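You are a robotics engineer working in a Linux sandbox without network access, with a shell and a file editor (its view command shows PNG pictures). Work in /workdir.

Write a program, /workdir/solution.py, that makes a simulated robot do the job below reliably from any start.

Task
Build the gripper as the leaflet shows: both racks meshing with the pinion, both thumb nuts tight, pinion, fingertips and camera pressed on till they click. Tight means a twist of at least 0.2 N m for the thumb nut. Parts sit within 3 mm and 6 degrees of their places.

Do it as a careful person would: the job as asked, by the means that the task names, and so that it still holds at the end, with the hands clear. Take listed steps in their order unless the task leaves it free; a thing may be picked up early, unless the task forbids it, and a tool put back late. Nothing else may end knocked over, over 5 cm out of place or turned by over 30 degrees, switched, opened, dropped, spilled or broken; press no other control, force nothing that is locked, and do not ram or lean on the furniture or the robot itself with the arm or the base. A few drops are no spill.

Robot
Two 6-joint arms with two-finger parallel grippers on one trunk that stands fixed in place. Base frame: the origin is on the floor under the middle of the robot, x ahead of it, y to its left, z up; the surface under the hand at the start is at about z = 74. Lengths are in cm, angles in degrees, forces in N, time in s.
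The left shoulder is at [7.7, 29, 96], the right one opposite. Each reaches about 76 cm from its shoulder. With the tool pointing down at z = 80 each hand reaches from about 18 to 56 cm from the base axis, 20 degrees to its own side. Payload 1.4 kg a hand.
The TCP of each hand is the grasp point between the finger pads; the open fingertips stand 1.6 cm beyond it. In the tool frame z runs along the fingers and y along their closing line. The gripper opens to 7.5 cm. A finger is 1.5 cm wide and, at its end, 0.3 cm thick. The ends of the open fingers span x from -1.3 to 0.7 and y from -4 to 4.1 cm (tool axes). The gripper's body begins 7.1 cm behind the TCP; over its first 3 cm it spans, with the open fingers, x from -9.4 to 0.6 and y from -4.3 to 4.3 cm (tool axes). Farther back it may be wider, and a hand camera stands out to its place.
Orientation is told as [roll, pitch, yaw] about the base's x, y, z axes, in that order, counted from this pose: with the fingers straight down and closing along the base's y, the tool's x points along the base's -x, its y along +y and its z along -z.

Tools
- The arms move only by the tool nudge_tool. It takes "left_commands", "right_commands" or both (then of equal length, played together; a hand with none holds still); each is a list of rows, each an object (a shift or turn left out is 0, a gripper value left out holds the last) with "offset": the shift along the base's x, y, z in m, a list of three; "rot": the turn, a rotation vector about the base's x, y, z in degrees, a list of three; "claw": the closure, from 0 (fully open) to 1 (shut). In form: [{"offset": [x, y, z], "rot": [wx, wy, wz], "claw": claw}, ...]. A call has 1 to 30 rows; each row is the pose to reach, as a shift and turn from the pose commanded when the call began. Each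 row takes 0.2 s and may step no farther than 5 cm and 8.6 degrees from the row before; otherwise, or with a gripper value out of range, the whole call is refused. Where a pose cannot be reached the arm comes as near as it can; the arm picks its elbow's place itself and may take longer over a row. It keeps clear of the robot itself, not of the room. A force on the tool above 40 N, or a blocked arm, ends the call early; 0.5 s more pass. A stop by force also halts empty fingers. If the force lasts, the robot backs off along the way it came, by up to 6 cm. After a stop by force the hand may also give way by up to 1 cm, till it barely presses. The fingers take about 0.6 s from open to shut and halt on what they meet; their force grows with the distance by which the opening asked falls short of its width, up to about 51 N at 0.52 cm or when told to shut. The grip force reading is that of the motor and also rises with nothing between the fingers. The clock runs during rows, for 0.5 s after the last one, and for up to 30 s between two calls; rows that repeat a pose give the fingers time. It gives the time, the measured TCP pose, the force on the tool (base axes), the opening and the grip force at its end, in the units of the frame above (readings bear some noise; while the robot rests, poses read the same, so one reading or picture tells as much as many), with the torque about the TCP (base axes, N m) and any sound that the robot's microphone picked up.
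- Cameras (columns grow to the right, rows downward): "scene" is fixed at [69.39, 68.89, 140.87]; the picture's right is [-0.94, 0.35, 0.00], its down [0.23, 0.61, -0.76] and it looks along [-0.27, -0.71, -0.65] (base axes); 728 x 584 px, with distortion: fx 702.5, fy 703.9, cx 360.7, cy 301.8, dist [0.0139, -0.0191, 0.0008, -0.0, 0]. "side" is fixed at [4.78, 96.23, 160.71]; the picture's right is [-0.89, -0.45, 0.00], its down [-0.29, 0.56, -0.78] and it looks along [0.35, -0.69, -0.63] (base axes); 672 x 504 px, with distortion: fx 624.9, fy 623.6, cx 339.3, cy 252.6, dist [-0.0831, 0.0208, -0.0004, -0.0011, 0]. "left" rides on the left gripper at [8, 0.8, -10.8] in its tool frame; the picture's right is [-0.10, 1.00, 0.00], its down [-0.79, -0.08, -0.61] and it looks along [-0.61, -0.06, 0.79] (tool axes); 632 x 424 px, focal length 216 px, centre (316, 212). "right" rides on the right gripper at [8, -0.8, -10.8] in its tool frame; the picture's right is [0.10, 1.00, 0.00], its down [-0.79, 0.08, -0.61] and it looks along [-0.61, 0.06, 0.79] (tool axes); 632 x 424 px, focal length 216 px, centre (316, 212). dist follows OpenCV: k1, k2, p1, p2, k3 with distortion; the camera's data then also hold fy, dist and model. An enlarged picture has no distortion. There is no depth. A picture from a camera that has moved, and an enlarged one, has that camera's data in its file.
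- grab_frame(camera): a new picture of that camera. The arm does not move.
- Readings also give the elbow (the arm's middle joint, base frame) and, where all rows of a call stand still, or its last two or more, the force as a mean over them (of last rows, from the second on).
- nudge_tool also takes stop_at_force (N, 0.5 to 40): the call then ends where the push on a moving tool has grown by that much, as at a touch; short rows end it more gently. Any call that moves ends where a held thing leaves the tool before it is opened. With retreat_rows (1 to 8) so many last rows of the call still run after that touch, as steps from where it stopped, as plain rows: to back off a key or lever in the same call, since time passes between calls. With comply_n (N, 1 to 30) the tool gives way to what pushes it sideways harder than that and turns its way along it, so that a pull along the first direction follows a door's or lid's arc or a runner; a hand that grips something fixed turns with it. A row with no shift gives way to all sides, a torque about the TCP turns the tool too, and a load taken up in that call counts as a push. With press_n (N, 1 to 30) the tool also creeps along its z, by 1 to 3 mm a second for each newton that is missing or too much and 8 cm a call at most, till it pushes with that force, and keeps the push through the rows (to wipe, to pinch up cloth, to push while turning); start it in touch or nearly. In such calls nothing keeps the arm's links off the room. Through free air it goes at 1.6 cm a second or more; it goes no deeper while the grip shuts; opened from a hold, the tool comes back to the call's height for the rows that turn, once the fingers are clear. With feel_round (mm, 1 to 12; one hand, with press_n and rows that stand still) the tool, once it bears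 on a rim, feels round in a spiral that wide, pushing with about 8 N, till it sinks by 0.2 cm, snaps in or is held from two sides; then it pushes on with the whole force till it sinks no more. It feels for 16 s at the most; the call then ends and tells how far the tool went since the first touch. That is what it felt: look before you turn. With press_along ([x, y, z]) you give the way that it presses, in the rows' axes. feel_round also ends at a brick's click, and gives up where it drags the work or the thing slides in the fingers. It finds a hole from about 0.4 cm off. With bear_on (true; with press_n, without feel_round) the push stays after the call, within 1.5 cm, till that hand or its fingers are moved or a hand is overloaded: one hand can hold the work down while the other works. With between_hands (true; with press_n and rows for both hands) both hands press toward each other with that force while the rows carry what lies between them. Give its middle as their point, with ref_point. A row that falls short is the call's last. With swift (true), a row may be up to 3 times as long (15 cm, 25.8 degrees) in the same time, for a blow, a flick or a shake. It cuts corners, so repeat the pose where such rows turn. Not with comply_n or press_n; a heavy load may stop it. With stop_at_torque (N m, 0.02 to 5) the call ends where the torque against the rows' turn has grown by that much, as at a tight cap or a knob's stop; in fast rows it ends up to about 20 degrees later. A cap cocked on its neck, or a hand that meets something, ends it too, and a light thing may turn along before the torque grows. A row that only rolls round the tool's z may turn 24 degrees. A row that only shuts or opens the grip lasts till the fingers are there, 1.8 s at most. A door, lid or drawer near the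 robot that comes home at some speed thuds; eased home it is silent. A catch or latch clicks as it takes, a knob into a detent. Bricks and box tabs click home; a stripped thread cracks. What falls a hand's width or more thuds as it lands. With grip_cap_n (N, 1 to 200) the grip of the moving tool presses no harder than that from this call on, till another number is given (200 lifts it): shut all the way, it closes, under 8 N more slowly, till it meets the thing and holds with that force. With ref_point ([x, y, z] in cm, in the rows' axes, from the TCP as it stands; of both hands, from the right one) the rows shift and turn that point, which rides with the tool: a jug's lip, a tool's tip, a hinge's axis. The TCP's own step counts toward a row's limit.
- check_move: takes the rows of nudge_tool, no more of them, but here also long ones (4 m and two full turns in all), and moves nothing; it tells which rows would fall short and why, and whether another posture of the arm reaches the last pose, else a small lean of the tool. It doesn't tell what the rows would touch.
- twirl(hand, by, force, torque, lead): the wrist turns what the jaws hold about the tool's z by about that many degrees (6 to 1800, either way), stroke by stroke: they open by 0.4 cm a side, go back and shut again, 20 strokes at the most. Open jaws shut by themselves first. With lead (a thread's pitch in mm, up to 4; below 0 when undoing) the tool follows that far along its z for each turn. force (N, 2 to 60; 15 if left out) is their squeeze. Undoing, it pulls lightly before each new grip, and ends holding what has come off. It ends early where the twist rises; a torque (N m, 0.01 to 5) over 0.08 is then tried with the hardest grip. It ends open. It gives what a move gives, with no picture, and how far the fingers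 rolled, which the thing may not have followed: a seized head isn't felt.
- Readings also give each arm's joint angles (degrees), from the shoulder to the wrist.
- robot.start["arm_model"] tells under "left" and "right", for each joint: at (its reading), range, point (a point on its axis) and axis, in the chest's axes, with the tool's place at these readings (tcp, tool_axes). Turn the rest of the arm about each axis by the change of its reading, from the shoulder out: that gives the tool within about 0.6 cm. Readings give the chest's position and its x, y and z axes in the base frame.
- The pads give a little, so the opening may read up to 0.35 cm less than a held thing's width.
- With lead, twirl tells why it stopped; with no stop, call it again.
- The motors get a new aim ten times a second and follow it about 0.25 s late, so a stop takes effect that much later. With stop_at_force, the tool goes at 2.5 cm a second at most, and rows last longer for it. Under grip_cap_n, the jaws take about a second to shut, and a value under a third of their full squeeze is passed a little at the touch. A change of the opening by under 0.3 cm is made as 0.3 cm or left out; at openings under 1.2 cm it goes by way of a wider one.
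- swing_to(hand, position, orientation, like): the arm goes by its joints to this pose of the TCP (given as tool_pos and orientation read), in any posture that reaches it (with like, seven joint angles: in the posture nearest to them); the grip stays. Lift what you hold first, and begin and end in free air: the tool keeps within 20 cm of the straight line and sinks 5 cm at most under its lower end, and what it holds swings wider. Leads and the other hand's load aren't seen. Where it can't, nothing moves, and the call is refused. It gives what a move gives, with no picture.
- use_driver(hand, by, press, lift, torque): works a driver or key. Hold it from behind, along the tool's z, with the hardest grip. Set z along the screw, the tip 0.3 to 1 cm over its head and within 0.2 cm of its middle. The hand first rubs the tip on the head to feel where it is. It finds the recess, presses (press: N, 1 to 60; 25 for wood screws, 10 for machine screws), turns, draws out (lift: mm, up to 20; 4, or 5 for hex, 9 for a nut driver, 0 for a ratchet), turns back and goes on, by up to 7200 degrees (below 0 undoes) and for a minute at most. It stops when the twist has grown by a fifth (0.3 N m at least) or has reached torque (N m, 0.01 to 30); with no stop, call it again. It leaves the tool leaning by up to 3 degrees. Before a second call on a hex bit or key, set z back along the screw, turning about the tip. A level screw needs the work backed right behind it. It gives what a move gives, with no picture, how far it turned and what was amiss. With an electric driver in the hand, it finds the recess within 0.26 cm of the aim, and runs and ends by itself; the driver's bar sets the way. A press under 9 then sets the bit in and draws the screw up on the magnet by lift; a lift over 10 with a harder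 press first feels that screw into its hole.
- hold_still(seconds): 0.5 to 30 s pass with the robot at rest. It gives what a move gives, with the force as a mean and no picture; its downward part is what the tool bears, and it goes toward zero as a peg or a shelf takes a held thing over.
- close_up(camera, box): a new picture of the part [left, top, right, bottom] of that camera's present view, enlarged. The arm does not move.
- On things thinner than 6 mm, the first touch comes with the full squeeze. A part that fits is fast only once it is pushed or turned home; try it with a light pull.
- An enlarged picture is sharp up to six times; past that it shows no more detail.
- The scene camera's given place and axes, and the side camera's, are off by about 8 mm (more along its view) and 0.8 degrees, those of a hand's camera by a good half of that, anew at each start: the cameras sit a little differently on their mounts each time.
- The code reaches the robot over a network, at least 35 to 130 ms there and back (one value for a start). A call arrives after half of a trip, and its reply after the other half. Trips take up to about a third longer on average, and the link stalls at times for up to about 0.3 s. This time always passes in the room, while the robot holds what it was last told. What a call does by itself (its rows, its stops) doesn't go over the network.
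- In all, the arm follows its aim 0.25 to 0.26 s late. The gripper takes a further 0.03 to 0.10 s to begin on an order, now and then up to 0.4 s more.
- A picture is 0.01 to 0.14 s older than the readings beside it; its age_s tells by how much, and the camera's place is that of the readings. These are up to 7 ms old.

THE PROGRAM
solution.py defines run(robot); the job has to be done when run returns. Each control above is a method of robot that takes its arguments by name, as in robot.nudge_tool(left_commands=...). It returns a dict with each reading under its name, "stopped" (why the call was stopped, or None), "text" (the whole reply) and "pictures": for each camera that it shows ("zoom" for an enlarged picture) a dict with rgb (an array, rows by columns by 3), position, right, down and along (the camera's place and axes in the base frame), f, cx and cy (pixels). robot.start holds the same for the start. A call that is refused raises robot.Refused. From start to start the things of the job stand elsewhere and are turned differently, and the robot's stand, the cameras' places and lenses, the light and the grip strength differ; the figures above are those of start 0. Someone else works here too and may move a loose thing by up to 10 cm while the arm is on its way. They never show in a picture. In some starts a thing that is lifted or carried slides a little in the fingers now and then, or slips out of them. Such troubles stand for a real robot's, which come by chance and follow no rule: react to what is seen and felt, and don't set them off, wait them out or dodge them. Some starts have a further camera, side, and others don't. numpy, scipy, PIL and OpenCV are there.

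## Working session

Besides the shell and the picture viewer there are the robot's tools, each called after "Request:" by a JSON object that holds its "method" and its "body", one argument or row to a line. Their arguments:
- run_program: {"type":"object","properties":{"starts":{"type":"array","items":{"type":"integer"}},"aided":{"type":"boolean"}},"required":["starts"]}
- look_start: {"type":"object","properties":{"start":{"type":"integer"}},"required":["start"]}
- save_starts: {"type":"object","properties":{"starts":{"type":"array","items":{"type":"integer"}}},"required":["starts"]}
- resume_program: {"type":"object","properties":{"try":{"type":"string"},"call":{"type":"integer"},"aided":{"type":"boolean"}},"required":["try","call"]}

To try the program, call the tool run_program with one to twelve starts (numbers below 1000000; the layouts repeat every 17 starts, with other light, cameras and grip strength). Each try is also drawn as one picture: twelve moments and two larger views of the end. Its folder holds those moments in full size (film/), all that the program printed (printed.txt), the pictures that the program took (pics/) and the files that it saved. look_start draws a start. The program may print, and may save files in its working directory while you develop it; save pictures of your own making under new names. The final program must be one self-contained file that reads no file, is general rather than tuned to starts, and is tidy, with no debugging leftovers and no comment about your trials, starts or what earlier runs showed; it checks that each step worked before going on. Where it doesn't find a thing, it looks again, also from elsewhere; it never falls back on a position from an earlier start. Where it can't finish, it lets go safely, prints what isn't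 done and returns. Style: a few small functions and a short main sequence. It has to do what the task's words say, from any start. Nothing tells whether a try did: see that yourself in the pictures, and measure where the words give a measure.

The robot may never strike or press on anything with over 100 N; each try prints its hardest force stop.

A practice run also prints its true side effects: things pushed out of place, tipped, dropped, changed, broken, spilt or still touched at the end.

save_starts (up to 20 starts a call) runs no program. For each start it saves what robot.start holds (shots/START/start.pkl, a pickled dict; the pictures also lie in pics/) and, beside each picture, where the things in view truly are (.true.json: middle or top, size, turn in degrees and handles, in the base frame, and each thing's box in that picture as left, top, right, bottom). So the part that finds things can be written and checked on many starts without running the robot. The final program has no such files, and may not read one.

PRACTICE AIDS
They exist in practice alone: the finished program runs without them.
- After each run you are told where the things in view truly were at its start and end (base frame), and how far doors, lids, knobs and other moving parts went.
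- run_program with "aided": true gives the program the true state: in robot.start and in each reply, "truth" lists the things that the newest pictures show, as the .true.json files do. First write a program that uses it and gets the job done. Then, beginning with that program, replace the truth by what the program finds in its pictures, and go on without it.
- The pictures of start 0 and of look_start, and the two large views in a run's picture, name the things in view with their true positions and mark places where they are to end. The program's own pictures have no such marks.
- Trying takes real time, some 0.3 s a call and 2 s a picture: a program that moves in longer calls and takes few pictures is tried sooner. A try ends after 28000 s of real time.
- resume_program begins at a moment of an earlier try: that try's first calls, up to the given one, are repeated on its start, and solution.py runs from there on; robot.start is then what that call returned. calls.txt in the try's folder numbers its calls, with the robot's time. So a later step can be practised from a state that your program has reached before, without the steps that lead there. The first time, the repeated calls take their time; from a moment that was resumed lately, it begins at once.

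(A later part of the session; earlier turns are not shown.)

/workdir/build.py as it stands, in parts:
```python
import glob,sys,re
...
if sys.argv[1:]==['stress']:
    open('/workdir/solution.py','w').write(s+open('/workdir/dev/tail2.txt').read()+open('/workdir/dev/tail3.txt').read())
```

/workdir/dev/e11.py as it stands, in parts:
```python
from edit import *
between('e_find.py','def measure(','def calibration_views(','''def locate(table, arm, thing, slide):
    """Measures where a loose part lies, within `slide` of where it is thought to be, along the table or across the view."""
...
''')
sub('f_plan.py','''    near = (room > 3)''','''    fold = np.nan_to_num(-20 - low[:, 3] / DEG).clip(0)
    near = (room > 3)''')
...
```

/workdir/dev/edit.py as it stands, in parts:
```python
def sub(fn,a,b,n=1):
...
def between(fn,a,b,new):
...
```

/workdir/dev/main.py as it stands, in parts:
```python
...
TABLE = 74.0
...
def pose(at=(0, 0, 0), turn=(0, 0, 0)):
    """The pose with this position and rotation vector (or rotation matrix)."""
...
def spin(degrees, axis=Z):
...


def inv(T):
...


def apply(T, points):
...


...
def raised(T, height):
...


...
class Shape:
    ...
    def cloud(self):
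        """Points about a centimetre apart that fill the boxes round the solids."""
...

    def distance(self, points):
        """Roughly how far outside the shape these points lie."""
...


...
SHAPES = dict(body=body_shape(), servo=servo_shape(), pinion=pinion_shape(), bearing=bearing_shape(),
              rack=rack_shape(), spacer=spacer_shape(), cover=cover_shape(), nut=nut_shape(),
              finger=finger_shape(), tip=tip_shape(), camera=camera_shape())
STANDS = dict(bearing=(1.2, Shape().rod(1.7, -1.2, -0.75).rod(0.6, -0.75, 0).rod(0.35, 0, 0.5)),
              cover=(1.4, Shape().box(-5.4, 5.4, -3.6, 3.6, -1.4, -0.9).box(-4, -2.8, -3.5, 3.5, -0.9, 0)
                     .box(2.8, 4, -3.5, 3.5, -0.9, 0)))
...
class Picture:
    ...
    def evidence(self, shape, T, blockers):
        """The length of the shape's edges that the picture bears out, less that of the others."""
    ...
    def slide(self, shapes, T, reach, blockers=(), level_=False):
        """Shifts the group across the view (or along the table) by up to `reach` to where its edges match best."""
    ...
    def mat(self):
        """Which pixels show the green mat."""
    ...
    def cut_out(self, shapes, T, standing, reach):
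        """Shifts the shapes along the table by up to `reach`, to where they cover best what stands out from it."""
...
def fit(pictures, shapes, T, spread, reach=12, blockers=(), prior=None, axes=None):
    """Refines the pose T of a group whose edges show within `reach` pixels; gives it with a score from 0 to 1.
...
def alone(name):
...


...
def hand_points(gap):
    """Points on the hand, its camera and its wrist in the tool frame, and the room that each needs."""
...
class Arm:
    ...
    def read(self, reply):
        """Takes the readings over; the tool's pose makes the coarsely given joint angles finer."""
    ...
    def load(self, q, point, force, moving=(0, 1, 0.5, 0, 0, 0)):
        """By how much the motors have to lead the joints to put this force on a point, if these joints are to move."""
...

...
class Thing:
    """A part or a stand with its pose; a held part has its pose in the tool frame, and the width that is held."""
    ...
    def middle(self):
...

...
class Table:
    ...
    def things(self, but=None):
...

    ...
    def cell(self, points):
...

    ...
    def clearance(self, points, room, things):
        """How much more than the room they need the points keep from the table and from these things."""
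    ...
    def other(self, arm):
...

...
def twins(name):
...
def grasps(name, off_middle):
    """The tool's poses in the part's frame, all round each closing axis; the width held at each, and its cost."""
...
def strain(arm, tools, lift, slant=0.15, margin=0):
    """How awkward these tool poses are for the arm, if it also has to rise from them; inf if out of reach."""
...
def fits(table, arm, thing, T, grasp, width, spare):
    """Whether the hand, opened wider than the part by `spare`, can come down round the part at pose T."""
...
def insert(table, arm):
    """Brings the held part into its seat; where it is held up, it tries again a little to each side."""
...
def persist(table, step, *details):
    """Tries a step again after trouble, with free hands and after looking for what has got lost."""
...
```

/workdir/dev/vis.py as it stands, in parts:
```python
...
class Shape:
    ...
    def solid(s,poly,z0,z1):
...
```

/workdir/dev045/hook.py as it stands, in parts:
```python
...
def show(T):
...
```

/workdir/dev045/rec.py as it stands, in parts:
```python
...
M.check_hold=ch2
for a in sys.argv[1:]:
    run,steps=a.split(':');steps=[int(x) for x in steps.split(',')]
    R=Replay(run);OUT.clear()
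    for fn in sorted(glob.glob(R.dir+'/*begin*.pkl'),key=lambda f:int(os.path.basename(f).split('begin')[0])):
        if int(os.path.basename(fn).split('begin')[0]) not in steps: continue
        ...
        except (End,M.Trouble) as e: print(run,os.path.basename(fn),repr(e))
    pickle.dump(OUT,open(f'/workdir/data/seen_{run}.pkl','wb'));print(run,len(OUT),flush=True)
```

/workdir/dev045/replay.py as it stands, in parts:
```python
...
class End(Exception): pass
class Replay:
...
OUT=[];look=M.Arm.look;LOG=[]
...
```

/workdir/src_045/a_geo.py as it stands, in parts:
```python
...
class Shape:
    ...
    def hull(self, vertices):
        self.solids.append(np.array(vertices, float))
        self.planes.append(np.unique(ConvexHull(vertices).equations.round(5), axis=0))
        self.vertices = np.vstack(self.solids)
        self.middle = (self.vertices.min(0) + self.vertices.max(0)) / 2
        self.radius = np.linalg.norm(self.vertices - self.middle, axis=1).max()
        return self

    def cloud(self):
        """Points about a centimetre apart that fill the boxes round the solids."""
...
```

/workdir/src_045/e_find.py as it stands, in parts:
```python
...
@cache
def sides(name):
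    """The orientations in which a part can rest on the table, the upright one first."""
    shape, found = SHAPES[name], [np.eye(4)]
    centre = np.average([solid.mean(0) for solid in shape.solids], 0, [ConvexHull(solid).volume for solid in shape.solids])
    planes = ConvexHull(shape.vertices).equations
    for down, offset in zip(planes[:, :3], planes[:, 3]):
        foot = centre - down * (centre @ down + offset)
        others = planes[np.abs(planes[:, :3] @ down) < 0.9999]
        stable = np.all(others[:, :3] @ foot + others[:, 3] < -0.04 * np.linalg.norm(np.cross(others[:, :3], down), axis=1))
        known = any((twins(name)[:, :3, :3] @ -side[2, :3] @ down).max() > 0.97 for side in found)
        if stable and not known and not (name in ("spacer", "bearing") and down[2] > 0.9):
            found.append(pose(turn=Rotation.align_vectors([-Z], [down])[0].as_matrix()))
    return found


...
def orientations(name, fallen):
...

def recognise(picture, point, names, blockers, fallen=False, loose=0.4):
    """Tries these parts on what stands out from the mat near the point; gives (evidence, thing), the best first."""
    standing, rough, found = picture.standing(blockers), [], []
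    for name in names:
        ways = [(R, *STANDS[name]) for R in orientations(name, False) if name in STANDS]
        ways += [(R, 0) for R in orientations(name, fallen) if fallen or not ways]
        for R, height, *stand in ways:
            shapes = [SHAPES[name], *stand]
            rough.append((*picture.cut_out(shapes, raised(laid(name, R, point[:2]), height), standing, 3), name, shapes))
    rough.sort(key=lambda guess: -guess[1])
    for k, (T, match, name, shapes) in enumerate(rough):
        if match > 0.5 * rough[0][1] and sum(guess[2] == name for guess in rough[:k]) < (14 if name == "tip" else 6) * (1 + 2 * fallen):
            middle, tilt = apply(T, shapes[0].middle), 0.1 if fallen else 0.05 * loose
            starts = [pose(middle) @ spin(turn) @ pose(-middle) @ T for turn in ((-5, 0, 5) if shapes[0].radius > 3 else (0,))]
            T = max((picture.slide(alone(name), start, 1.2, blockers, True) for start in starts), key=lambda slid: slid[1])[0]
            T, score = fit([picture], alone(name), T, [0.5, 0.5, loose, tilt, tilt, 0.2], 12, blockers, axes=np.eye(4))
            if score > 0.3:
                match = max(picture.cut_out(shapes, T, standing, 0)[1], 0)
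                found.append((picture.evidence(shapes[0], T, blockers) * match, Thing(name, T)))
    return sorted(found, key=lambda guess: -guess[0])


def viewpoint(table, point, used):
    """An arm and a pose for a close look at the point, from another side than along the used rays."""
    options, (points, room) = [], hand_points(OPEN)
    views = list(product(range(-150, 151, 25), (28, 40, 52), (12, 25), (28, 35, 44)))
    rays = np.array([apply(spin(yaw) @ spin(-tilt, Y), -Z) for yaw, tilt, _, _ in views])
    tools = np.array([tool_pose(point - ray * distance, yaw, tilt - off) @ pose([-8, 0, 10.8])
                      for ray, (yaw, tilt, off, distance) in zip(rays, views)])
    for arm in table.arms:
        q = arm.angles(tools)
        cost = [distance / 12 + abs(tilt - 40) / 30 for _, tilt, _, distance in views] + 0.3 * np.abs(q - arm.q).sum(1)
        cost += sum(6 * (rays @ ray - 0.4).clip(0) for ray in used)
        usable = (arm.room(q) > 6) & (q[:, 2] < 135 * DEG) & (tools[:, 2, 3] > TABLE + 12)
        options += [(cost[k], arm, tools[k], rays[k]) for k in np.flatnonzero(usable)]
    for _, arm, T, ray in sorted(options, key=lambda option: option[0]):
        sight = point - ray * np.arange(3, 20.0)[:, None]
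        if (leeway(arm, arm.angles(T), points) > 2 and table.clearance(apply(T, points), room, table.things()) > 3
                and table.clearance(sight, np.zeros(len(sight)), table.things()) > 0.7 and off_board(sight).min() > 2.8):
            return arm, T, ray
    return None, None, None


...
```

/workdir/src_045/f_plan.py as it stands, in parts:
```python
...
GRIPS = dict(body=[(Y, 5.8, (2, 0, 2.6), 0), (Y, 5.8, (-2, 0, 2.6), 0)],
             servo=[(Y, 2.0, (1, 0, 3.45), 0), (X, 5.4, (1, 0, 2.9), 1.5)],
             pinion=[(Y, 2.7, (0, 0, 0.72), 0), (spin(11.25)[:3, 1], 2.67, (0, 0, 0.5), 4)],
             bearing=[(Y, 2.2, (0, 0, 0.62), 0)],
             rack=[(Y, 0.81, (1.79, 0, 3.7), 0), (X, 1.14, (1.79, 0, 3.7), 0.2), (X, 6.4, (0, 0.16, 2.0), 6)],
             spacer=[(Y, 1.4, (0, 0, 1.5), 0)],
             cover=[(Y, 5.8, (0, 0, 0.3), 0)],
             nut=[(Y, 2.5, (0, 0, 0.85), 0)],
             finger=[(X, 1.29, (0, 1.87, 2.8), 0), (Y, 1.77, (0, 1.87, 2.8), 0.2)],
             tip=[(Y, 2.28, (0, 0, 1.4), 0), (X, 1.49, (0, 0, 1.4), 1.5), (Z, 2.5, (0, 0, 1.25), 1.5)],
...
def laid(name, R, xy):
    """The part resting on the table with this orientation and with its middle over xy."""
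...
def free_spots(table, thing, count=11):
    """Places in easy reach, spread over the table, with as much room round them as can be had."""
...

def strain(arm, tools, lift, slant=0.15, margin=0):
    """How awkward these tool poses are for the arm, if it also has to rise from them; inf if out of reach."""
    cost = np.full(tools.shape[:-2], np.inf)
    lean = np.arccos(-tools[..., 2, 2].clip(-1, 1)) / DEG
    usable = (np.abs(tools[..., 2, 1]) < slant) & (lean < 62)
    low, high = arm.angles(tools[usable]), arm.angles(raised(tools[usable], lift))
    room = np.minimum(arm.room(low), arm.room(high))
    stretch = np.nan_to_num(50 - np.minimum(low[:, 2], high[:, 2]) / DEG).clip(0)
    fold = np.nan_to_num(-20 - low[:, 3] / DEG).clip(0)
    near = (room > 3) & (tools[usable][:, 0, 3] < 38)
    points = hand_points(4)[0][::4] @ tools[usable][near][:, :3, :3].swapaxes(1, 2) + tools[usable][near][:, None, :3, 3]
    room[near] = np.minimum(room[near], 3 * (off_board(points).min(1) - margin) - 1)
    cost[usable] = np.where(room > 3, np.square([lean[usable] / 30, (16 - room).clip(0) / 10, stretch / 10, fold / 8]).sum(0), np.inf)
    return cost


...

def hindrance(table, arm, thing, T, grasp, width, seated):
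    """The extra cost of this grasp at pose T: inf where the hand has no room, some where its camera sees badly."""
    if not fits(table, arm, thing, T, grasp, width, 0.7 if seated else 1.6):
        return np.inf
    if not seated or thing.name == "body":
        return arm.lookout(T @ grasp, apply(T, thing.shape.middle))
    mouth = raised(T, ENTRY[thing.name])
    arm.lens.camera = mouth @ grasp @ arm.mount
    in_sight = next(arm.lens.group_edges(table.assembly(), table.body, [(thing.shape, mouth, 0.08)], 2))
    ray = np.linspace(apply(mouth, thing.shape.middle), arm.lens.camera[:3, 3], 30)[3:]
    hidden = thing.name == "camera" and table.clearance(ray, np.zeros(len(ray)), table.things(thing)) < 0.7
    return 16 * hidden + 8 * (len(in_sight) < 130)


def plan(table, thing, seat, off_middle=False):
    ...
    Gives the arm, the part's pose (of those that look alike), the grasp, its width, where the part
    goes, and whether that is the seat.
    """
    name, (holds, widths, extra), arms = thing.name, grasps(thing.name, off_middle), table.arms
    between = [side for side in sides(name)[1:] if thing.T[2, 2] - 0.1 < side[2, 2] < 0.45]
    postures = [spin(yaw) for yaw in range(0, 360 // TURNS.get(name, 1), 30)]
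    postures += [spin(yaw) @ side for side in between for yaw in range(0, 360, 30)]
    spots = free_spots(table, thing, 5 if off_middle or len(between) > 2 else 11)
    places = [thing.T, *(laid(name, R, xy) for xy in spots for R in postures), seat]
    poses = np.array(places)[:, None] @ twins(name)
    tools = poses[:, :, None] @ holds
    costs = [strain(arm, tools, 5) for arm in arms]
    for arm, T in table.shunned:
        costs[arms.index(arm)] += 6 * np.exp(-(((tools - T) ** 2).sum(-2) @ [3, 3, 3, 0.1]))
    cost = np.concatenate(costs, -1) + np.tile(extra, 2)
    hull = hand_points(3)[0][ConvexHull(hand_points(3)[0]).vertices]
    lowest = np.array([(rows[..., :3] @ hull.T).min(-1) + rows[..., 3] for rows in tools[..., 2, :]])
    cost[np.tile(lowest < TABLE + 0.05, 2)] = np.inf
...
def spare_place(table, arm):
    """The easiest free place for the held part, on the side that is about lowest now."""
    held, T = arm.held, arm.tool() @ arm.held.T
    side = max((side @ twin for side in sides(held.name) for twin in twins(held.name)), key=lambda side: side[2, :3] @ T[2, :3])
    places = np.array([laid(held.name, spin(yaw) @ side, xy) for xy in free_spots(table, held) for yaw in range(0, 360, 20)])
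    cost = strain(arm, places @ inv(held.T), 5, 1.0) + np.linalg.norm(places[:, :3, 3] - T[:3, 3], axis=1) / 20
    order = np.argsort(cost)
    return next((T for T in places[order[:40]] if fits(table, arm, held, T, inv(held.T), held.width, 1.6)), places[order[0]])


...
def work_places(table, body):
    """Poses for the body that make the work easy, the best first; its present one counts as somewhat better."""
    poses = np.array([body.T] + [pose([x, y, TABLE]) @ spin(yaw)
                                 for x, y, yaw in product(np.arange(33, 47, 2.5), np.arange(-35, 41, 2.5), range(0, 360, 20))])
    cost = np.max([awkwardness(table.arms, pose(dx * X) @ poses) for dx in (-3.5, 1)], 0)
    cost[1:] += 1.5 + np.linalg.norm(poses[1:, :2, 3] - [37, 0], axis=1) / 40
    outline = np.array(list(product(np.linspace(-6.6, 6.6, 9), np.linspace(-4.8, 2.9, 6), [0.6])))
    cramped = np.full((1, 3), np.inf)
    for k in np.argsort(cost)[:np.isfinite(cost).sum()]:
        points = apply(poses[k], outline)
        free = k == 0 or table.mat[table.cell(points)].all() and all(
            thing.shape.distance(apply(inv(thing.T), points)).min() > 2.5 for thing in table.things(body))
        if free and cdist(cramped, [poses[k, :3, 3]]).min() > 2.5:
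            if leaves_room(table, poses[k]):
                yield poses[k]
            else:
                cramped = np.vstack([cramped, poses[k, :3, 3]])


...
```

View /workdir/dev/m.png

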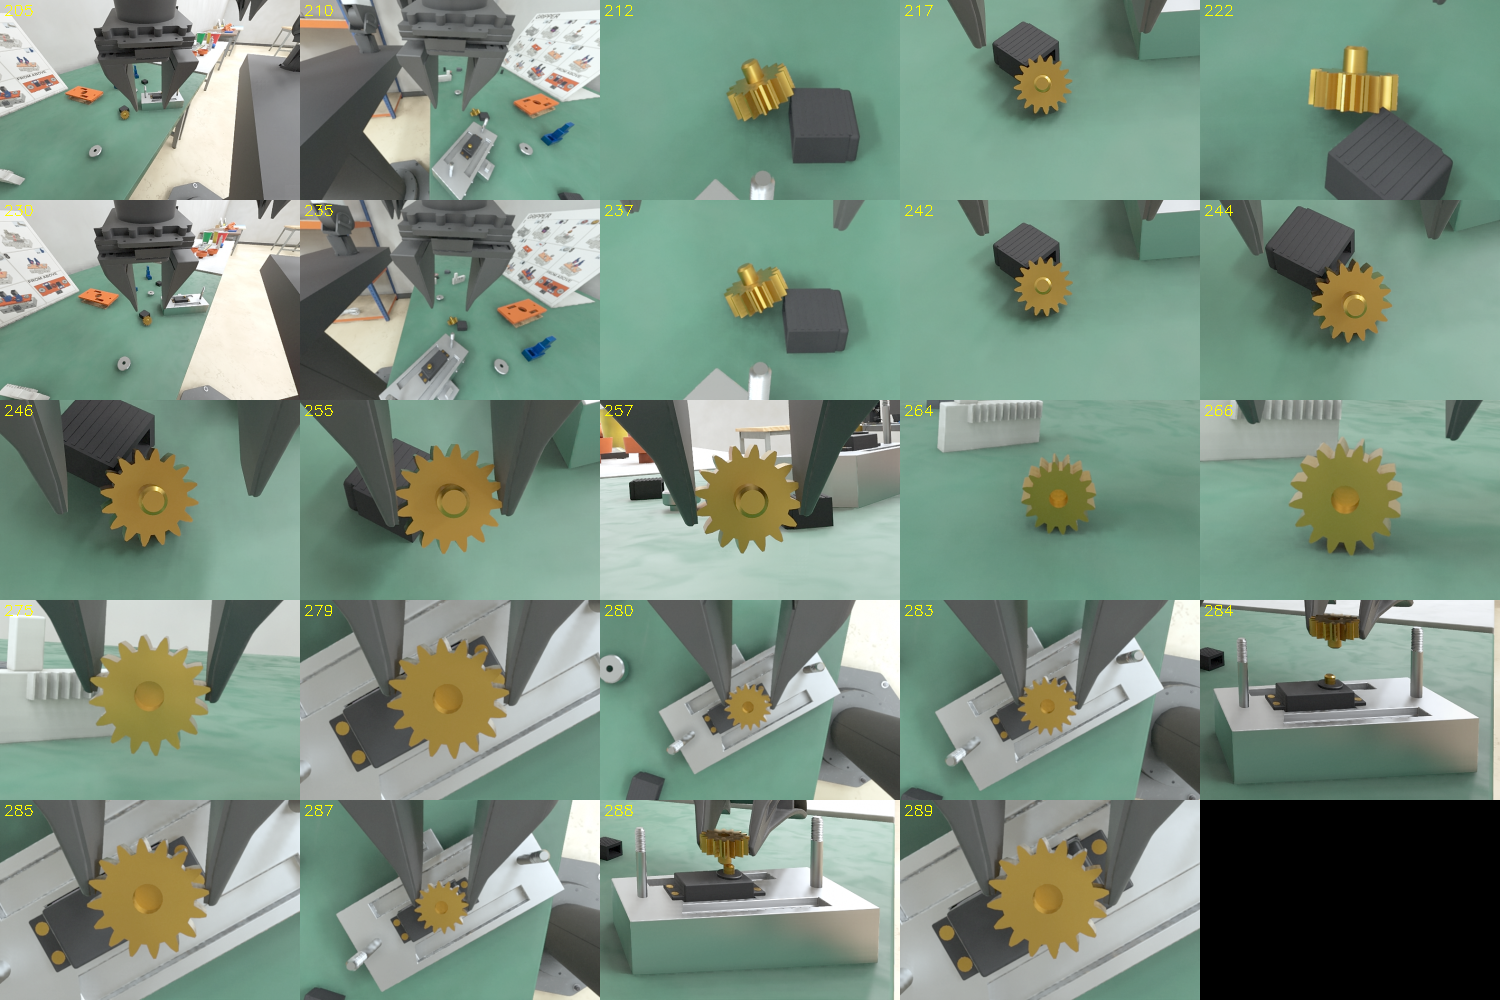

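```bash
cd /workdir && cat > dev045/stuck.py <<'E'
"replays a step of a stress run; dumps the table where the planner gives up, and what recognise saw"
import sys
exec(open('rec.py').read().split("for a in sys.argv")[0].replace('r[:4]','r[:12]'))
M.true=lambda n:''
M.Proxy=type('P',(),dict(truth=[]))
exec(open('/workdir/dev/tail3.txt').read(),M.__dict__)
plan=M.plan
def plan2(table,thing,seat,off=False):
    try: return plan(table,thing,seat,off)
    except M.Trouble:
        keep=[(a.robot,a.reply) for a in table.arms]
        for a in table.arms: a.robot=a.reply=None
        pickle.dump((table,thing,seat),open(f'/workdir/data/stuck_{run}.pkl','wb'))
        for a,k in zip(table.arms,keep): a.robot,a.reply=k
        raise End('stuck')
M.plan=plan2
for a in sys.argv[1:]:
    run,steps=a.split(':');steps=[int(x) for x in steps.split(',')]
    R=Replay(run);OUT.clear();M._dropped.clear()
    for fn in sorted(glob.glob(R.dir+'/*begin*.pkl'),key=lambda f:int(os.path.basename(f).split('begin')[0])):
        if int(os.path.basename(fn).split('begin')[0]) not in steps: continue
        R.n,tb,_=pickle.load(open(fn,'rb'))
        for a in tb.arms: a.robot=R;a.reply={}
        try: M.persist(tb,M.build_in)
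        except (End,M.Trouble) as e: print(run,os.path.basename(fn),repr(e))
    pickle.dump(OUT,open(f'/workdir/data/seen_{run}.pkl','wb'));print(run,len(OUT),flush=True)
E
for s in 66 67 68 69 70 71 72 73 74 75 76 77; do echo -n "$s: "; grep -E "DROP" runs/045_start$s/log.txt | sed -e 's/DROP (\([0-9]*\),.*/\1/' | tr '\n' ','; echo; done; for s in 69 71 73; do grep -E "DROP|^==" runs/045_start$s/log.txt | tail -2; done; for s in 67 70 75; do grep -E "DROP|FOUND" runs/045_start$s/log.txt | tail -2 | cut -c1-200; done
```

```text
66: 2,3,5,6,9,11,12,13,14,15,
67: 2,4,7,
68: 1,
69: 3,4,
70: 1,
71: 4,5,6,7,9,
72: 3,4,5,6,7,
73: 1,1,7,13,
74: 1,5,7,11,12,13,14,15,
75: 4,5,8,
76: 1,5,6,10,12,
77: 1,2,6,7,10,11,12,13,15,
DROP (4, 'rack') from [27.8 26.1 88. ] call 292 t 495.1
== rack left 1 w 1.14 at [50. 34. 76.] lean 0 -1
== nut right 2 w 2.5 at [ 35. -25.  75.] lean -1 0
== nut left 1 w 2.5 at [32.  3. 75.] lean 0 -1
== tip left 2 w 2.28 at [ 47. -15.  75.] lean 51 -40
== tip left 1 w 2.28 at [41. -1. 75.] lean 0 -1
DROP (7, 'spacer') from [55.1 23.8 84. ] call 880 t 1460.4
FOUND ('spacer', [56.6, 29.3, 74.2], [0.27, 0.96, -0.03]) TRUTH [('spacer', [56.4, 28.4, 74.6], 90, [73.7, 75.6])] call 897 t 1492.8
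FOUND None TRUTH [] call 146 t 368.2
FOUND ('servo', [18.0, 16.5, 74.8], [0.01, 1.0, -0.01]) TRUTH [('servo', [18.3, 16.6, 75.0], 90, [74.0, 76.0])] call 156 t 408.9
DROP (8, 'cover') from [37.  11.1 85.8] call 660 t 985.2
FOUND ('cover', [37.2, 12.0, 75.2], [-0.01, -0.34, 0.94]) TRUTH [('cover', [37.2, 11.6, 75.4], 20, [74.0, 76.7])] call 683 t 1046.2
```

```bash
cd /workdir/dev045 && (OMP_NUM_THREADS=1 timeout 560 python3 stuck.py 045_start67:1,2,4,7 045_start70:1 045_start75:4,5,8 045_start66:2,3,5,6,11,12,13,14,15 045_start68:1 045_start69:3,4 > /tmp/a.txt 2>&1 &  OMP_NUM_THREADS=1 timeout 560 python3 stuck.py 045_start71:4,5,6,7,9 045_start72:3,4,5,6,7 045_start73:1,7,10,13 045_start74:1,2,5,7,11,12,13,14,15 045_start76:1,5,6,9,10,12 045_start77:1,2,6,7,11,12,13,15 > /tmp/b.txt 2>&1; wait); cat /tmp/a.txt /tmp/b.txt; cd ..; for s in 69 71 73; do grep -B3 -A12 -E "DROP" runs/045_start$s/log.txt | tail -16 | cut -c1-150; done
```

```text
045_start67 7begin_865.pkl End('stuck')
045_start67 100
045_start70 1begin_117.pkl End('stuck')
045_start70 6
045_start75 8begin_648.pkl End('stuck')
045_start75 43
045_start66 251
045_start68 1begin_139.pkl Trouble('the servo does not go home')
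045_start68 312
045_start69 51
045_start71 124
045_start72 91
045_start73 137
045_start74 183
045_start76 178
045_start77 167
pick 0.64 14.61 [0.0 -0.2 0.3 0.0 -0.1 0.1]
settled [0.9 -0.2 -0.2 0.1 -0.5 0.1]
held 0 0.6 0.6 [0.5 -0.3 0.3 0.5 0.8 0.3] gap -0.05
DROP (4, 'rack') from [27.8 26.1 88. ] call 292 t 495.1
#293 stopped: None heard: thud
#294 stopped: None heard: thud, thud, thud
TROUBLE let go on purpose call 294 t 497.4
identify [63.  11.8 74.8] 7.75 [('rack', 0.4), ('rack', 0.2)]
identify [63.  11.8 74.8] 7.75 [('rack', 1.0), ('rack', 0.9)]
FOUND None TRUTH [] call 311 t 552.0
identify [44.8 25.3 74.8] 1.87 []
identify [44.8 25.3 74.8] 1.87 [('rack', 0.0)]
FOUND None TRUTH [] call 315 t 562.5
identify [50.  21.7 74.8] 3.22 []
identify [50.  21.7 74.8] 3.22 [('rack', 0.0), ('rack', 0.0)]
FOUND None TRUTH [] call 319 t 571.4
pick 0.53 5.29 [0.6 0.2 -0.8 -0.2 0.0 -0.0]
settled [0.8 -1.1 1.5 -0.3 -0.5 -0.2]
held 0 0.58 0.58 [-0.6 0.0 0.5 0.3 -0.1 -0.0] gap -0.12
DROP (9, 'nut') from [21.8 17.6 81.1] call 846 t 1381.9
#847 stopped: None heard: thud, thud
#848 stopped: None heard: thud
TROUBLE let go on purpose call 848 t 1383.8
identify [34.4 17.6 74.8] 3.41 [('nut', 0.8), ('nut', 0.8)]
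identify [34.4 17.6 74.8] 3.41 []
FOUND None TRUTH [] call 867 t 1443.7
identify [19.9 -5.5 74.8] 9 [('nut', 0.2)]
identify [19.9 -5.5 74.8] 9 [('nut', -0.0)]
FOUND None TRUTH [] call 874 t 1469.0
identify [48.2 28.8 74.8] 1.87 []
identify [48.2 28.8 74.8] 1.87 []
FOUND None TRUTH [] call 878 t 1481.2
pick 0.74 4.52 [-1.2 -1.3 0.4 -0.0 -0.1 -0.1]
settled [0.7 -1.6 -0.5 0.3 0.2 -0.2]
held 0 0.7 0.7 [2.0 0.2 -3.5 -0.4 0.6 0.5] gap -0.17
DROP (13, 'tip') from [44.8 -6.8 92. ] call 1520 t 2162.0
#1521 stopped: None heard: thud
#1522 stopped: None heard: thud
TROUBLE let go on purpose call 1522 t 2164.2
identify [ 23.3 -32.3  74.8] 8.83 [('tip', 0.5), ('tip', 0.3)]
identify [ 23.3 -32.3  74.8] 8.83 [('tip', 0.5), ('tip', 0.4)]
FOUND None TRUTH [] call 1540 t 2220.2
identify [31.8  5.  74.8] 2.1 [('tip', 0.4), ('tip', 0.2)]
identify [31.8  5.  74.8] 2.1 []
FOUND None TRUTH [] call 1544 t 2233.7
identify [ 72.  -18.   74.8] 2.62 []
identify [ 72.  -18.   74.8] 2.62 []
FOUND None TRUTH [] call 1548 t 2241.9
```

```bash
cd /workdir/dev && cat > t_stuck.py <<'E'
from hook import *
from main import *
import main as M
M.log=lambda *a:None
for s in sys.argv[1:] or (67,70,75):
    tb,th,seat=pickle.load(open(f'/workdir/data/stuck_045_start{s}.pkl','rb'))
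    print(s,th.name,th.middle,th.T[:3,:3].round(2).tolist(),'body',show(tb.body))
    print('  near',[(t.name,t.middle.round(1).tolist()) for t in tb.things(th) if np.linalg.norm(t.middle-th.middle)<12])
    holds,w,_=grasps(th.name,True);poses=th.T@twins(th.name)
    for a in tb.arms:
        c=strain(a,poses[:,None]@holds,5);print('  ',a.side,np.isfinite(c).sum(),sum(fits(tb,a,th,poses[t],holds[g],w[g],1.6) for t,g in np.argwhere(np.isfinite(c))[:300]))
    t=time.time()
    try: r=plan(tb,th,seat);print('  plan',plan.info,r[0].side,r[3])
    except Trouble as e: print('  ',e)
    print('  ',time.time()-t)
E
python3 t_stuck.py; cd ..; python3 dev/pics.py 045_start75 3 675-683; cp dev/m.png /tmp/a.png; python3 dev/pics.py 045_start70 3 150-156; python3 -c "
import cv2,numpy as np
cv2.imwrite('dev/m.png',np.vstack([cv2.imread('/tmp/a.png'),cv2.imread('dev/m.png')]))"
```

```text
67 spacer [56.61 29.3  74.71] [[0.96, -0.27, 0.0], [-0.01, -0.03, -1.0], [0.27, 0.96, -0.03]] body (35.08 -18.01 74.06 y-20.4 t0.2)
  near []
   left 142 0
   right 0 0
   there is no way to bring the spacer to its seat
   2.567652940750122
70 servo [18.03 16.52 75.04] [[0.79, -0.01, 0.62], [0.62, -0.01, -0.79], [0.01, 1.0, -0.01]] body (39.80 5.54 74.00 y-120.0 t0.0)
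  near [('nut', [22.5, 8.3, 74.7]), ('rack', [27.1, 15.9, 76.5])]
   left 25 0
   right 11 0
   there is no way to bring the servo to its seat
   0.9519250392913818
75 cover [37.2  11.97 75.32] [[1.0, 0.0, 0.01], [-0.0, 0.94, 0.34], [-0.01, -0.34, 0.94]] body (37.48 17.98 73.87 y-179.9 t0.1)
  near [('stand', [36.2, 7.4, 74.7]), ('stand', [37.2, 11.6, 74.4]), ('body', [37.5, 18.9, 77.6]), ('servo', [36.5, 18.0, 76.4]), ('pinion', [37.5, 17.9, 79.1]), ('bearing', [37.4, 17.9, 79.5]), ('rack', [37.0, 19.7, 79.0]), ('rack', [37.8, 16.2, 79.0]), ('spacer', [32.3, 18.0, 78.2]), ('spacer', [42.7, 18.0, 78.2])]
   left 0 0
   right 0 0
   there is no way to bring the cover to its seat
   0.10273981094360352
```

View /workdir/dev/m.png

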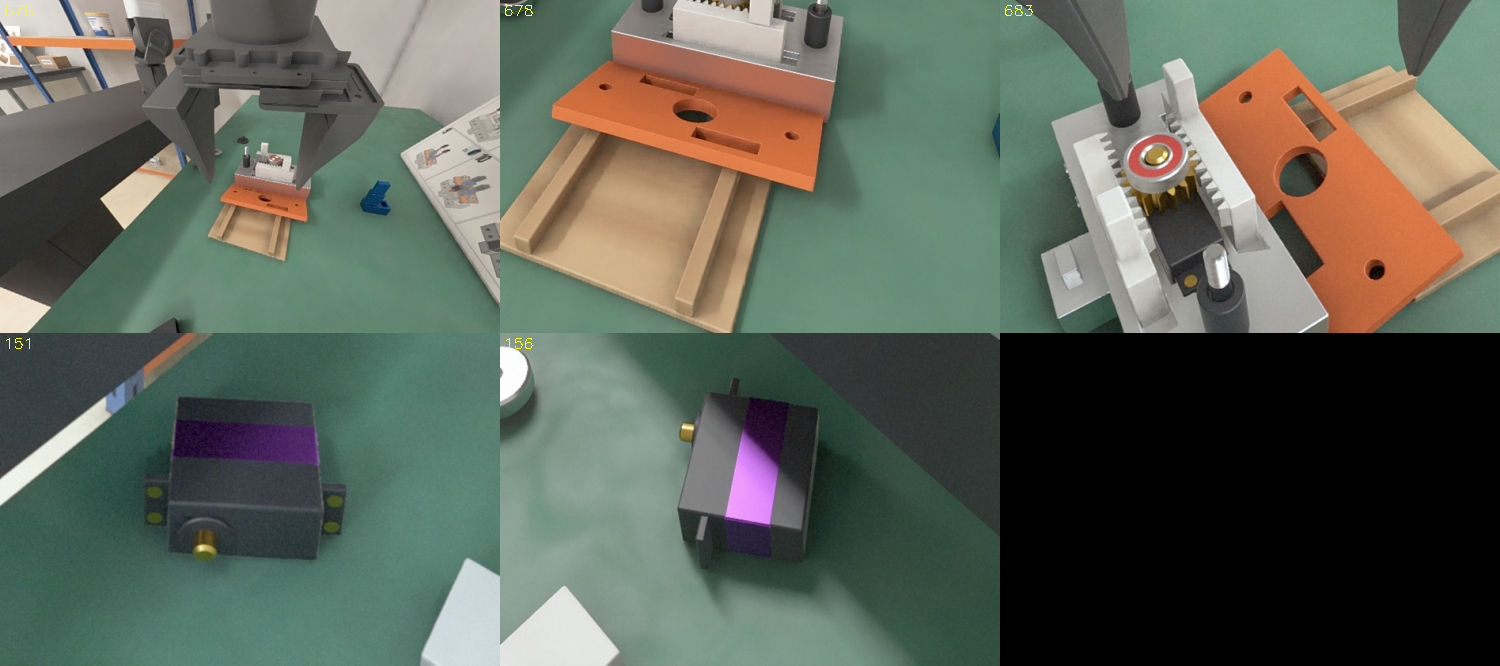

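```bash
cd /workdir/dev && cat > t_x.py <<'E'
from hook import *
from main import *
tb,th,seat=pickle.load(open(f'/workdir/data/stuck_045_start67.pkl','rb'))
holds,w,_=grasps(th.name,True);poses=th.T@twins(th.name);a=tb.arms[0]
c=strain(a,poses[:,None]@holds,5)
for t,g in np.argwhere(np.isfinite(c))[np.argsort(c[np.isfinite(c)])[:10]]:
    pts,room=hand_points(w[g]+1.6);T=poses[t]@holds[g];P=apply(T,pts)
    k=(P[:,2]-room-TABLE-tb.heights[tb.cell(P)]).argmin()
    print(round(c[t,g],1),T[:3,2].round(2),T[:3,1].round(2),th.shape.distance(apply(holds[g],pts)).min().round(2),tb.clearance(P,room,tb.things(th)).round(2),P[k],tb.heights[tb.cell(P[k])])
print(tb.heights[100:130:2,200:236:2].round(0))
E
python3 t_x.py; cd ..; python3 dev/pics.py 045_start67 3 885-897
```

```text
0.0 [ 0.01  0.03 -1.  ] [-1.   -0.   -0.01] 0.81 -2.59 [58.4  28.32 73.7 ] 2.3875
0.0 [ 0.01  0.03 -1.  ] [-1.   -0.   -0.01] 0.81 -2.59 [58.4  28.32 73.7 ] 2.3875
0.0 [ 0.01  0.03 -1.  ] [-1.   -0.   -0.01] 0.79 -2.1 [58.4  27.8  74.18] 2.3875
0.0 [ 0.01  0.03 -1.  ] [-1.   -0.   -0.01] 0.79 -2.1 [58.4  27.8  74.18] 2.3875
0.0 [ 0.01  0.03 -1.  ] [-1.   -0.   -0.01] 0.79 -2.09 [58.4 28.3 74.2] 2.3875
0.0 [ 0.01  0.03 -1.  ] [-1.   -0.   -0.01] 0.79 -2.09 [58.4 28.3 74.2] 2.3875
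0.1 [ 0.01  0.03 -1.  ] [-1.   -0.   -0.01] 0.79 -2.08 [58.4  28.8  74.21] 2.3875
0.1 [ 0.01  0.03 -1.  ] [-1.   -0.   -0.01] 0.79 -2.08 [58.4  28.8  74.21] 2.3875
0.1 [ 0.01  0.03 -1.  ] [-1.   -0.   -0.01] 0.77 -1.59 [58.39 28.29 74.7 ] 2.3875
0.1 [ 0.01  0.03 -1.  ] [-1.   -0.   -0.01] 0.77 -1.59 [58.39 28.29 74.7 ] 2.3875
[[ 0.  0.  0.  0.  0.  0.  0.  0.  0.  0.  0.  0.  0.  0.  0.  0.  0.  0.]
 [ 0.  0.  0.  0.  0.  0.  0.  0.  0.  0.  0.  0.  0.  0.  0.  0.  0.  0.]
 [ 0.  0.  0.  0.  0.  0.  0.  0.  0.  0.  0.  0.  0.  0.  0.  0.  0.  0.]
 [ 0.  0.  0.  0.  0.  0.  0.  0.  0.  0.  0.  0.  0.  0.  0.  0.  0.  0.]
 [ 0.  0.  0.  0.  0.  0.  0.  0.  0.  0.  0.  0.  0.  0.  0.  0.  0.  0.]
 [ 0.  0.  0.  0.  0.  0.  0.  0.  0.  0.  0.  0.  0.  0.  0.  0.  0.  0.]
 [ 0.  0.  0.  0.  0.  0.  0.  0.  0.  0.  0.  0.  0.  0.  0.  0.  0.  0.]
 [ 0.  0.  0.  0.  0.  0.  0.  0.  0.  0.  0.  0.  0.  0.  0.  0.  0.  0.]
 [ 1.  1.  1.  1.  1.  1.  1.  1.  1.  1.  1.  1.  1.  0.  0.  0.  0.  0.]
 [ 4.  4.  4.  4.  4.  4.  4.  4.  4.  4.  4.  4.  3.  1.  0.  0.  0.  0.]
 [ 6.  6.  6.  6.  6.  6.  6.  6.  6.  6.  6.  6.  4.  2.  0.  0.  0.  0.]
 [ 8.  8.  8.  8.  8.  8.  8.  8.  8.  8.  8.  8.  5.  3.  2.  0.  0.  0.]
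 [11. 11. 11. 11. 11. 11. 11. 11. 11. 11. 11.  9.  7.  5.  3.  1.  0.  0.]
 [13. 13. 13. 13. 13. 13. 13. 13. 13. 13. 12. 10.  8.  6.  4.  1.  0.  0.]
 [16. 16. 16. 16. 16. 16. 16. 16. 16. 15. 13. 11.  8.  6.  4.  1.  0.  0.]]
```

View /workdir/dev/m.png

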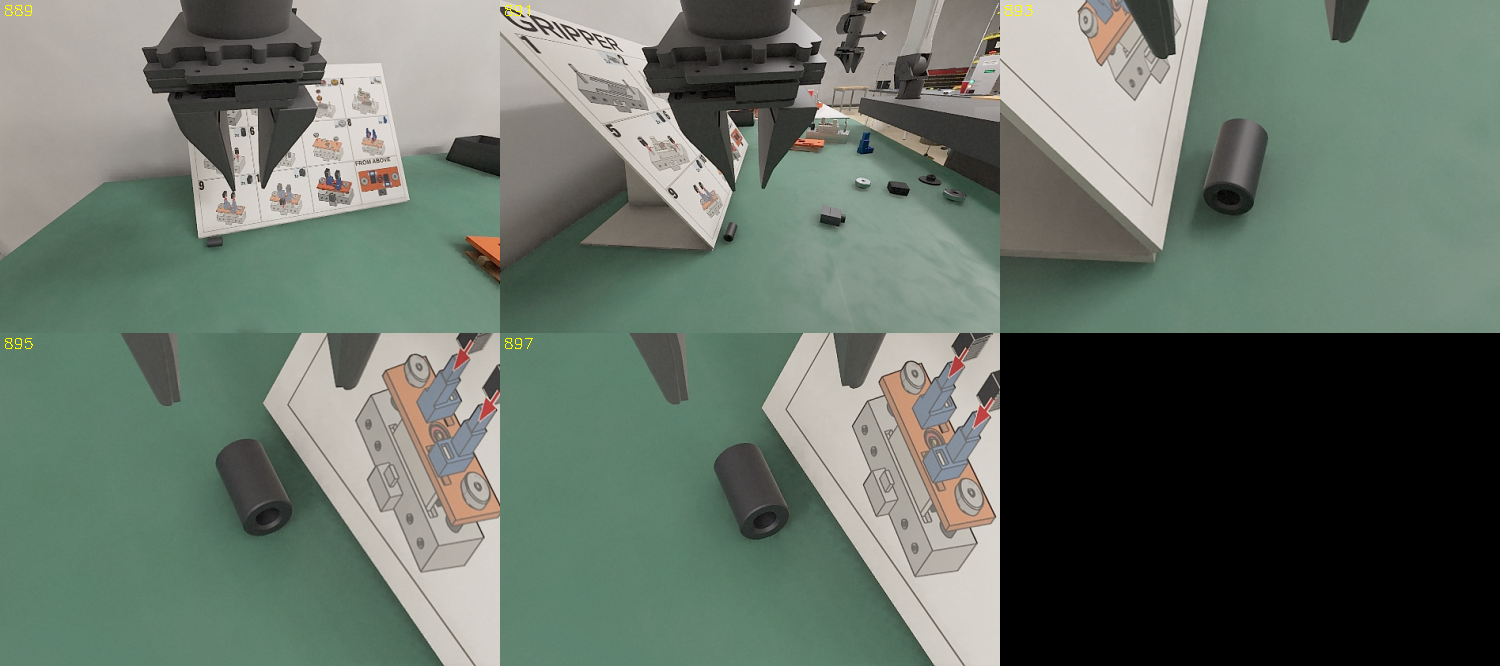

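```bash
cd /workdir && cat dev/edit.py && cat > /tmp/e1.py <<'E'
import sys;sys.path.insert(0,'/workdir/dev')
from edit import *
sub('a_geo.py','''        self.radius = np.linalg.norm(self.vertices - self.middle, axis=1).max()
        return self
''','''        self.radius = np.linalg.norm(self.vertices - self.middle, axis=1).max()
        self.centroid = np.average([solid.mean(0) for solid in self.solids], 0, [ConvexHull(solid).volume for solid in self.solids])
        return self
''')
sub('e_find.py','''    centre = np.average([solid.mean(0) for solid in shape.solids], 0, [ConvexHull(solid).volume for solid in shape.solids])
    planes''','''    planes''')
sub('e_find.py','''        foot = centre - down * (centre @ down + offset)''','''        foot = shape.centroid - down * (shape.centroid @ down + offset)''')
E
grep -n "jaws_shape" src/*.py | head -20; sed -n 1,58p src/a_geo.py; cat dev/t_sides.py
```

```text
def sub(fn,a,b,n=1):
    s=open('/workdir/src/'+fn).read();assert s.count(a)>=1,(fn,a);assert n==0 or s.count(a)==n,(fn,a,s.count(a))
    open('/workdir/src/'+fn,'w').write(s.replace(a,b))
def between(fn,a,b,new):
    s=open('/workdir/src/'+fn).read();i=s.index(a);j=s.index(b,i) if b else len(s)
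    open('/workdir/src/'+fn,'w').write(s[:i]+new+s[j:])
src/a_geo.py:253:def jaws_shape(gap):
src/c_arm.py:309:        picture.blockers = [(jaws_shape(self.gap), self.tool(), 0.04)]
src/c_arm.py:315:        picture.blockers, jaws = [], [(jaws_shape(self.gap), np.eye(4))]
src/e_find.py:268:        picture.camera, picture.blockers = arm.tool(q) @ arm.mount, [(jaws_shape(OPEN), arm.tool(q), 0.04)]
src/e_find.py:380:    blockers = [(jaws_shape(held.width), tool, 0.05), (held.shape, T, -0.03)] + [b[:2] + (-0.03,) for b in table.blockers(middle)]
src/e_find.py:406:    picture.blockers += [(jaws_shape(arm.gap), arm.tool(), 0.1)] + [(thing.shape, thing.T, 0.2) for thing in table.loose
"""Builds the gripper of the leaflet from the parts that lie on the table.

The hand cameras fit edge models of the parts, first to find them, then to line the held part up
with its seat. Lengths are in cm and angles in radians; poses are 4 x 4 matrices.
"""
from collections import Counter
from contextlib import suppress
from functools import cache
from itertools import islice, product

import cv2
import numpy as np
from scipy.optimize import least_squares
from scipy.spatial import ConvexHull
from scipy.spatial.distance import cdist
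from scipy.spatial.transform import Rotation

X, Y, Z = np.eye(3)
DEG = np.pi / 180
TABLE = 74.0


class Trouble(Exception):
    """A step did not work out."""


# ---------------------------------------------------------------- poses

def unit(v):
    return v / (np.linalg.norm(v, axis=-1, keepdims=True) + 1e-12)


def pose(at=(0, 0, 0), turn=(0, 0, 0)):
    """The pose with this position and rotation vector (or rotation matrix)."""
    turn = np.asarray(turn, float)
    T = np.eye(4)
    T[:3, :3] = turn if turn.ndim == 2 else cv2.Rodrigues(turn)[0]
    T[:3, 3] = at
    return T


def spin(degrees, axis=Z):
    return pose(turn=degrees * DEG * axis)


def inv(T):
    return pose(-T[:3, :3].T @ T[:3, 3], T[:3, :3].T)


def apply(T, points):
    return points @ T[:3, :3].T + T[:3, 3]


def rotvec(R):
    return Rotation.from_matrix(R[:3, :3]).as_rotvec()


def change(A, B):
from hook import *
from main import *
import main as M
M.log=lambda *a:0
rng=np.random.default_rng(int(sys.argv[2]))
for k in (1,2,3,4,6,8,9,11,13,15):
    n,tb,_=pickle.load(open(glob.glob(f'/workdir/runs/{sys.argv[1]}/{k}begin*')[0],'rb'))
    name=STEPS[k-1][0];th=next(t for t in tb.loose if t.name==name);out=[]
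    spots=free_spots(tb,th,5)
    for side in sides(name):
        r=[]
        for i in range(3):
            th.T=laid(name,spin(rng.uniform(0,360))@side,spots[rng.integers(len(spots))]);t=time.time()
            try: plan(tb,th,tb.seat());r.append(str(plan.info[1]))
            except Trouble: r.append('X')
            if time.time()-t>15: r[-1]+='(%ds)'%(time.time()-t)
        out.append(str(side[2,:3].round(1).tolist()).replace(' ','')+' '+''.join(r))
    print(name,' | '.join(out),flush=True)
```

```bash
cd /workdir && cat > /tmp/e1.py <<'E'
import sys;sys.path.insert(0,'/workdir/dev')
from edit import *
sub('e_find.py','''@cache
def sides(name):
    """The orientations in which a part can rest on the table, the upright one first."""
    shape, found = SHAPES[name], [np.eye(4)]
    centre = np.average([solid.mean(0) for solid in shape.solids], 0, [ConvexHull(solid).volume for solid in shape.solids])
    planes = ConvexHull(shape.vertices).equations
''','''@cache
def centroid(name):
    solids = SHAPES[name].solids
    return np.average([solid.mean(0) for solid in solids], 0, [ConvexHull(solid).volume for solid in solids])


@cache
def sides(name):
    """The orientations in which a part can rest on the table, the upright one first."""
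    centre, planes, found = centroid(name), ConvexHull(SHAPES[name].vertices).equations, [np.eye(4)]
''')
between('e_find.py','def recognise(','def viewpoint(','''def recognise(picture, point, names, blockers, fallen=False, loose=0.4):
    """Tries these parts on what stands out from the mat near the point; gives (evidence, thing), the best first."""
    standing, rough, found, tilt = picture.standing(blockers), [], [], 0.1 if fallen else 0.05 * loose

    def refine(T, name, shapes):
        middle = apply(T, shapes[0].middle)
        starts = [pose(middle) @ spin(turn) @ pose(-middle) @ T for turn in ((-5, 0, 5) if shapes[0].radius > 3 else (0,))]
        T = max((picture.slide(alone(name), start, 1.2, blockers, True) for start in starts), key=lambda slid: slid[1])[0]
        T, score = fit([picture], alone(name), T, [0.5, 0.5, loose, tilt, tilt, 0.2], 12, blockers, axes=np.eye(4))
        if score > 0.3:
            match = max(picture.cut_out(shapes, T, standing, 0)[1], 0)
            found.append((picture.evidence(shapes[0], T, blockers) * match, T, name, shapes))
            found.sort(key=lambda guess: -guess[0])
    for name in names:
        ways = [(R, *STANDS[name]) for R in orientations(name, False) if name in STANDS]
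        ways += [(R, 0) for R in orientations(name, fallen) if fallen or not ways]
        for R, height, *stand in ways:
            shapes = [SHAPES[name], *stand]
            rough.append((*picture.cut_out(shapes, raised(laid(name, R, point[:2]), height), standing, 3), name, shapes))
    rough.sort(key=lambda guess: -guess[1])
    for k, (T, match, name, shapes) in enumerate(rough):
        if match > 0.5 * rough[0][1] and sum(guess[2] == name for guess in rough[:k]) < (14 if name == "tip" else 6) * (1 + 2 * fallen):
            refine(T, name, shapes)
    for (_, T, name, shapes), axis in product(found[:1], (X, Y, Z)):
        if fallen or abs(T[2, :3] @ axis) > 0.9:
            refine(T @ pose(centroid(name)) @ spin(180, axis) @ pose(-centroid(name)), name, shapes)
    return [(evidence, Thing(name, T)) for evidence, T, name, _ in found]


''')
sub('f_plan.py','''             servo=[(Y, 2.0, (1, 0, 3.45), 0), (X, 5.4, (1, 0, 2.9), 1.5)],
             pinion=[(Y, 2.7, (0, 0, 0.72), 0), (spin(11.25)[:3, 1], 2.67, (0, 0, 0.5), 4)],
             bearing=[(Y, 2.2, (0, 0, 0.62), 0)],
             rack=[(Y, 0.81, (1.79, 0, 3.7), 0), (X, 1.14, (1.79, 0, 3.7), 0.2), (X, 6.4, (0, 0.16, 2.0), 6)],
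             spacer=[(Y, 1.4, (0, 0, 1.5), 0)],
             cover=[(Y, 5.8, (0, 0, 0.3), 0)],
             nut=[(Y, 2.5, (0, 0, 0.85), 0)],
''','''             servo=[(Y, 2.0, (1, 0, 3.45), 0), (X, 5.4, (1, 0, 2.9), 1.5), (Z, 3.75, (1.8, 0, 1.87), 4)],
             pinion=[(Y, 2.7, (0, 0, 0.72), 0), (spin(11.25)[:3, 1], 2.67, (0, 0, 0.5), 4)],
             bearing=[(Y, 2.2, (0, 0, 0.62), 0), (Z, 0.68, (0, 0, 0.34), 4)],
             rack=[(Y, 0.81, (1.79, 0, 3.7), 0), (X, 1.14, (1.79, 0, 3.7), 0.2), (X, 6.4, (0, 0.16, 2.0), 6),
                   (Z, 2.69, (-0.3, 0.1, 1.35), 6)],
             spacer=[(Y, 1.4, (0, 0, 1.5), 0), (Z, 2.3, (0, 0, 1.15), 4)],
             cover=[(Y, 5.8, (0, 0, 0.3), 0)],
             nut=[(Y, 2.5, (0, 0, 0.85), 0), (Z, 1.3, (0, 0, 0.65), 4)],
''')
sub('f_plan.py','''def hindrance(table, arm, thing, T, grasp, width, seated):
    """The extra cost of this grasp at pose T: inf where the hand has no room, some where its camera sees badly."""
    if not fits(table, arm, thing, T, grasp, width, 0.7 if seated else 1.6):
''','''def stands_free(table, thing, T, margin):
    """Whether the part keeps this far from all other things at pose T."""
    points = apply(T, thing.shape.cloud())
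    return all(other.shape.distance(apply(inv(other.T), points)).min() > margin for other in table.things(thing))


def hindrance(table, arm, thing, T, grasp, width, seated):
    """The extra cost of this grasp at pose T: inf where the hand has no room, some where its camera sees badly."""
    if not fits(table, arm, thing, T, grasp, width, 0.7 if seated else 1.6):
''')
sub('f_plan.py','''    places = [thing.T, *(laid(name, R, xy) for xy in spots for R in postures), seat]
''','''    places = [thing.T, *free_places(table, thing, spots, postures), seat]
''')
sub('f_plan.py','''def strain(arm, tools''','''def free_places(table, thing, spots, postures):
    """The part laid on the spots in these orientations, where it then keeps clear of other things."""
    places = [laid(thing.name, R, xy) for xy in spots for R in postures]
    return [T for T in places if thing.shape.radius < 4.5 or stands_free(table, thing, T, 1.5)]


def strain(arm, tools''')
sub('f_plan.py','''    places = np.array([laid(held.name, spin(yaw) @ side, xy) for xy in free_spots(table, held) for yaw in range(0, 360, 20)])
''','''    places = np.array(free_places(table, held, free_spots(table, held), [spin(yaw) @ side for yaw in range(0, 360, 20)]))
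''')
between('f_plan.py','''    outline = np.array(list(product(np.linspace(-6.6''','''        if free and cdist''','''    cramped = np.full((1, 3), np.inf)
    for k in np.argsort(cost)[:np.isfinite(cost).sum()]:
        free = k == 0 or table.mat[table.cell(apply(poses[k], body.shape.vertices))].all() and stands_free(table, body, poses[k], 2.5)
''')
E
python3 /tmp/e1.py && python3 build.py && cd dev && python3 t_stuck.py 2>&1 | grep -v near
```

```text
67 spacer [56.61 29.3  74.71] [[0.96, -0.27, 0.0], [-0.01, -0.03, -1.0], [0.27, 0.96, -0.03]] body (35.08 -18.01 74.06 y-20.4 t0.2)
   left 786 57
   right 0 0
  plan (np.float64(25.589877725639575), 3, 166) left 2.3
   2.895132303237915
70 servo [18.03 16.52 75.04] [[0.79, -0.01, 0.62], [0.62, -0.01, -0.79], [0.01, 1.0, -0.01]] body (39.80 5.54 74.00 y-120.0 t0.0)
   left 56 7
   right 12 0
  plan (np.float64(35.76018470914717), 3, 97) left 3.75
   0.5042784214019775
75 cover [37.2  11.97 75.32] [[1.0, 0.0, 0.01], [-0.0, 0.94, 0.34], [-0.01, -0.34, 0.94]] body (37.48 17.98 73.87 y-179.9 t0.1)
   left 0 0
   right 0 0
   there is no way to bring the cover to its seat
   0.16162395477294922
```

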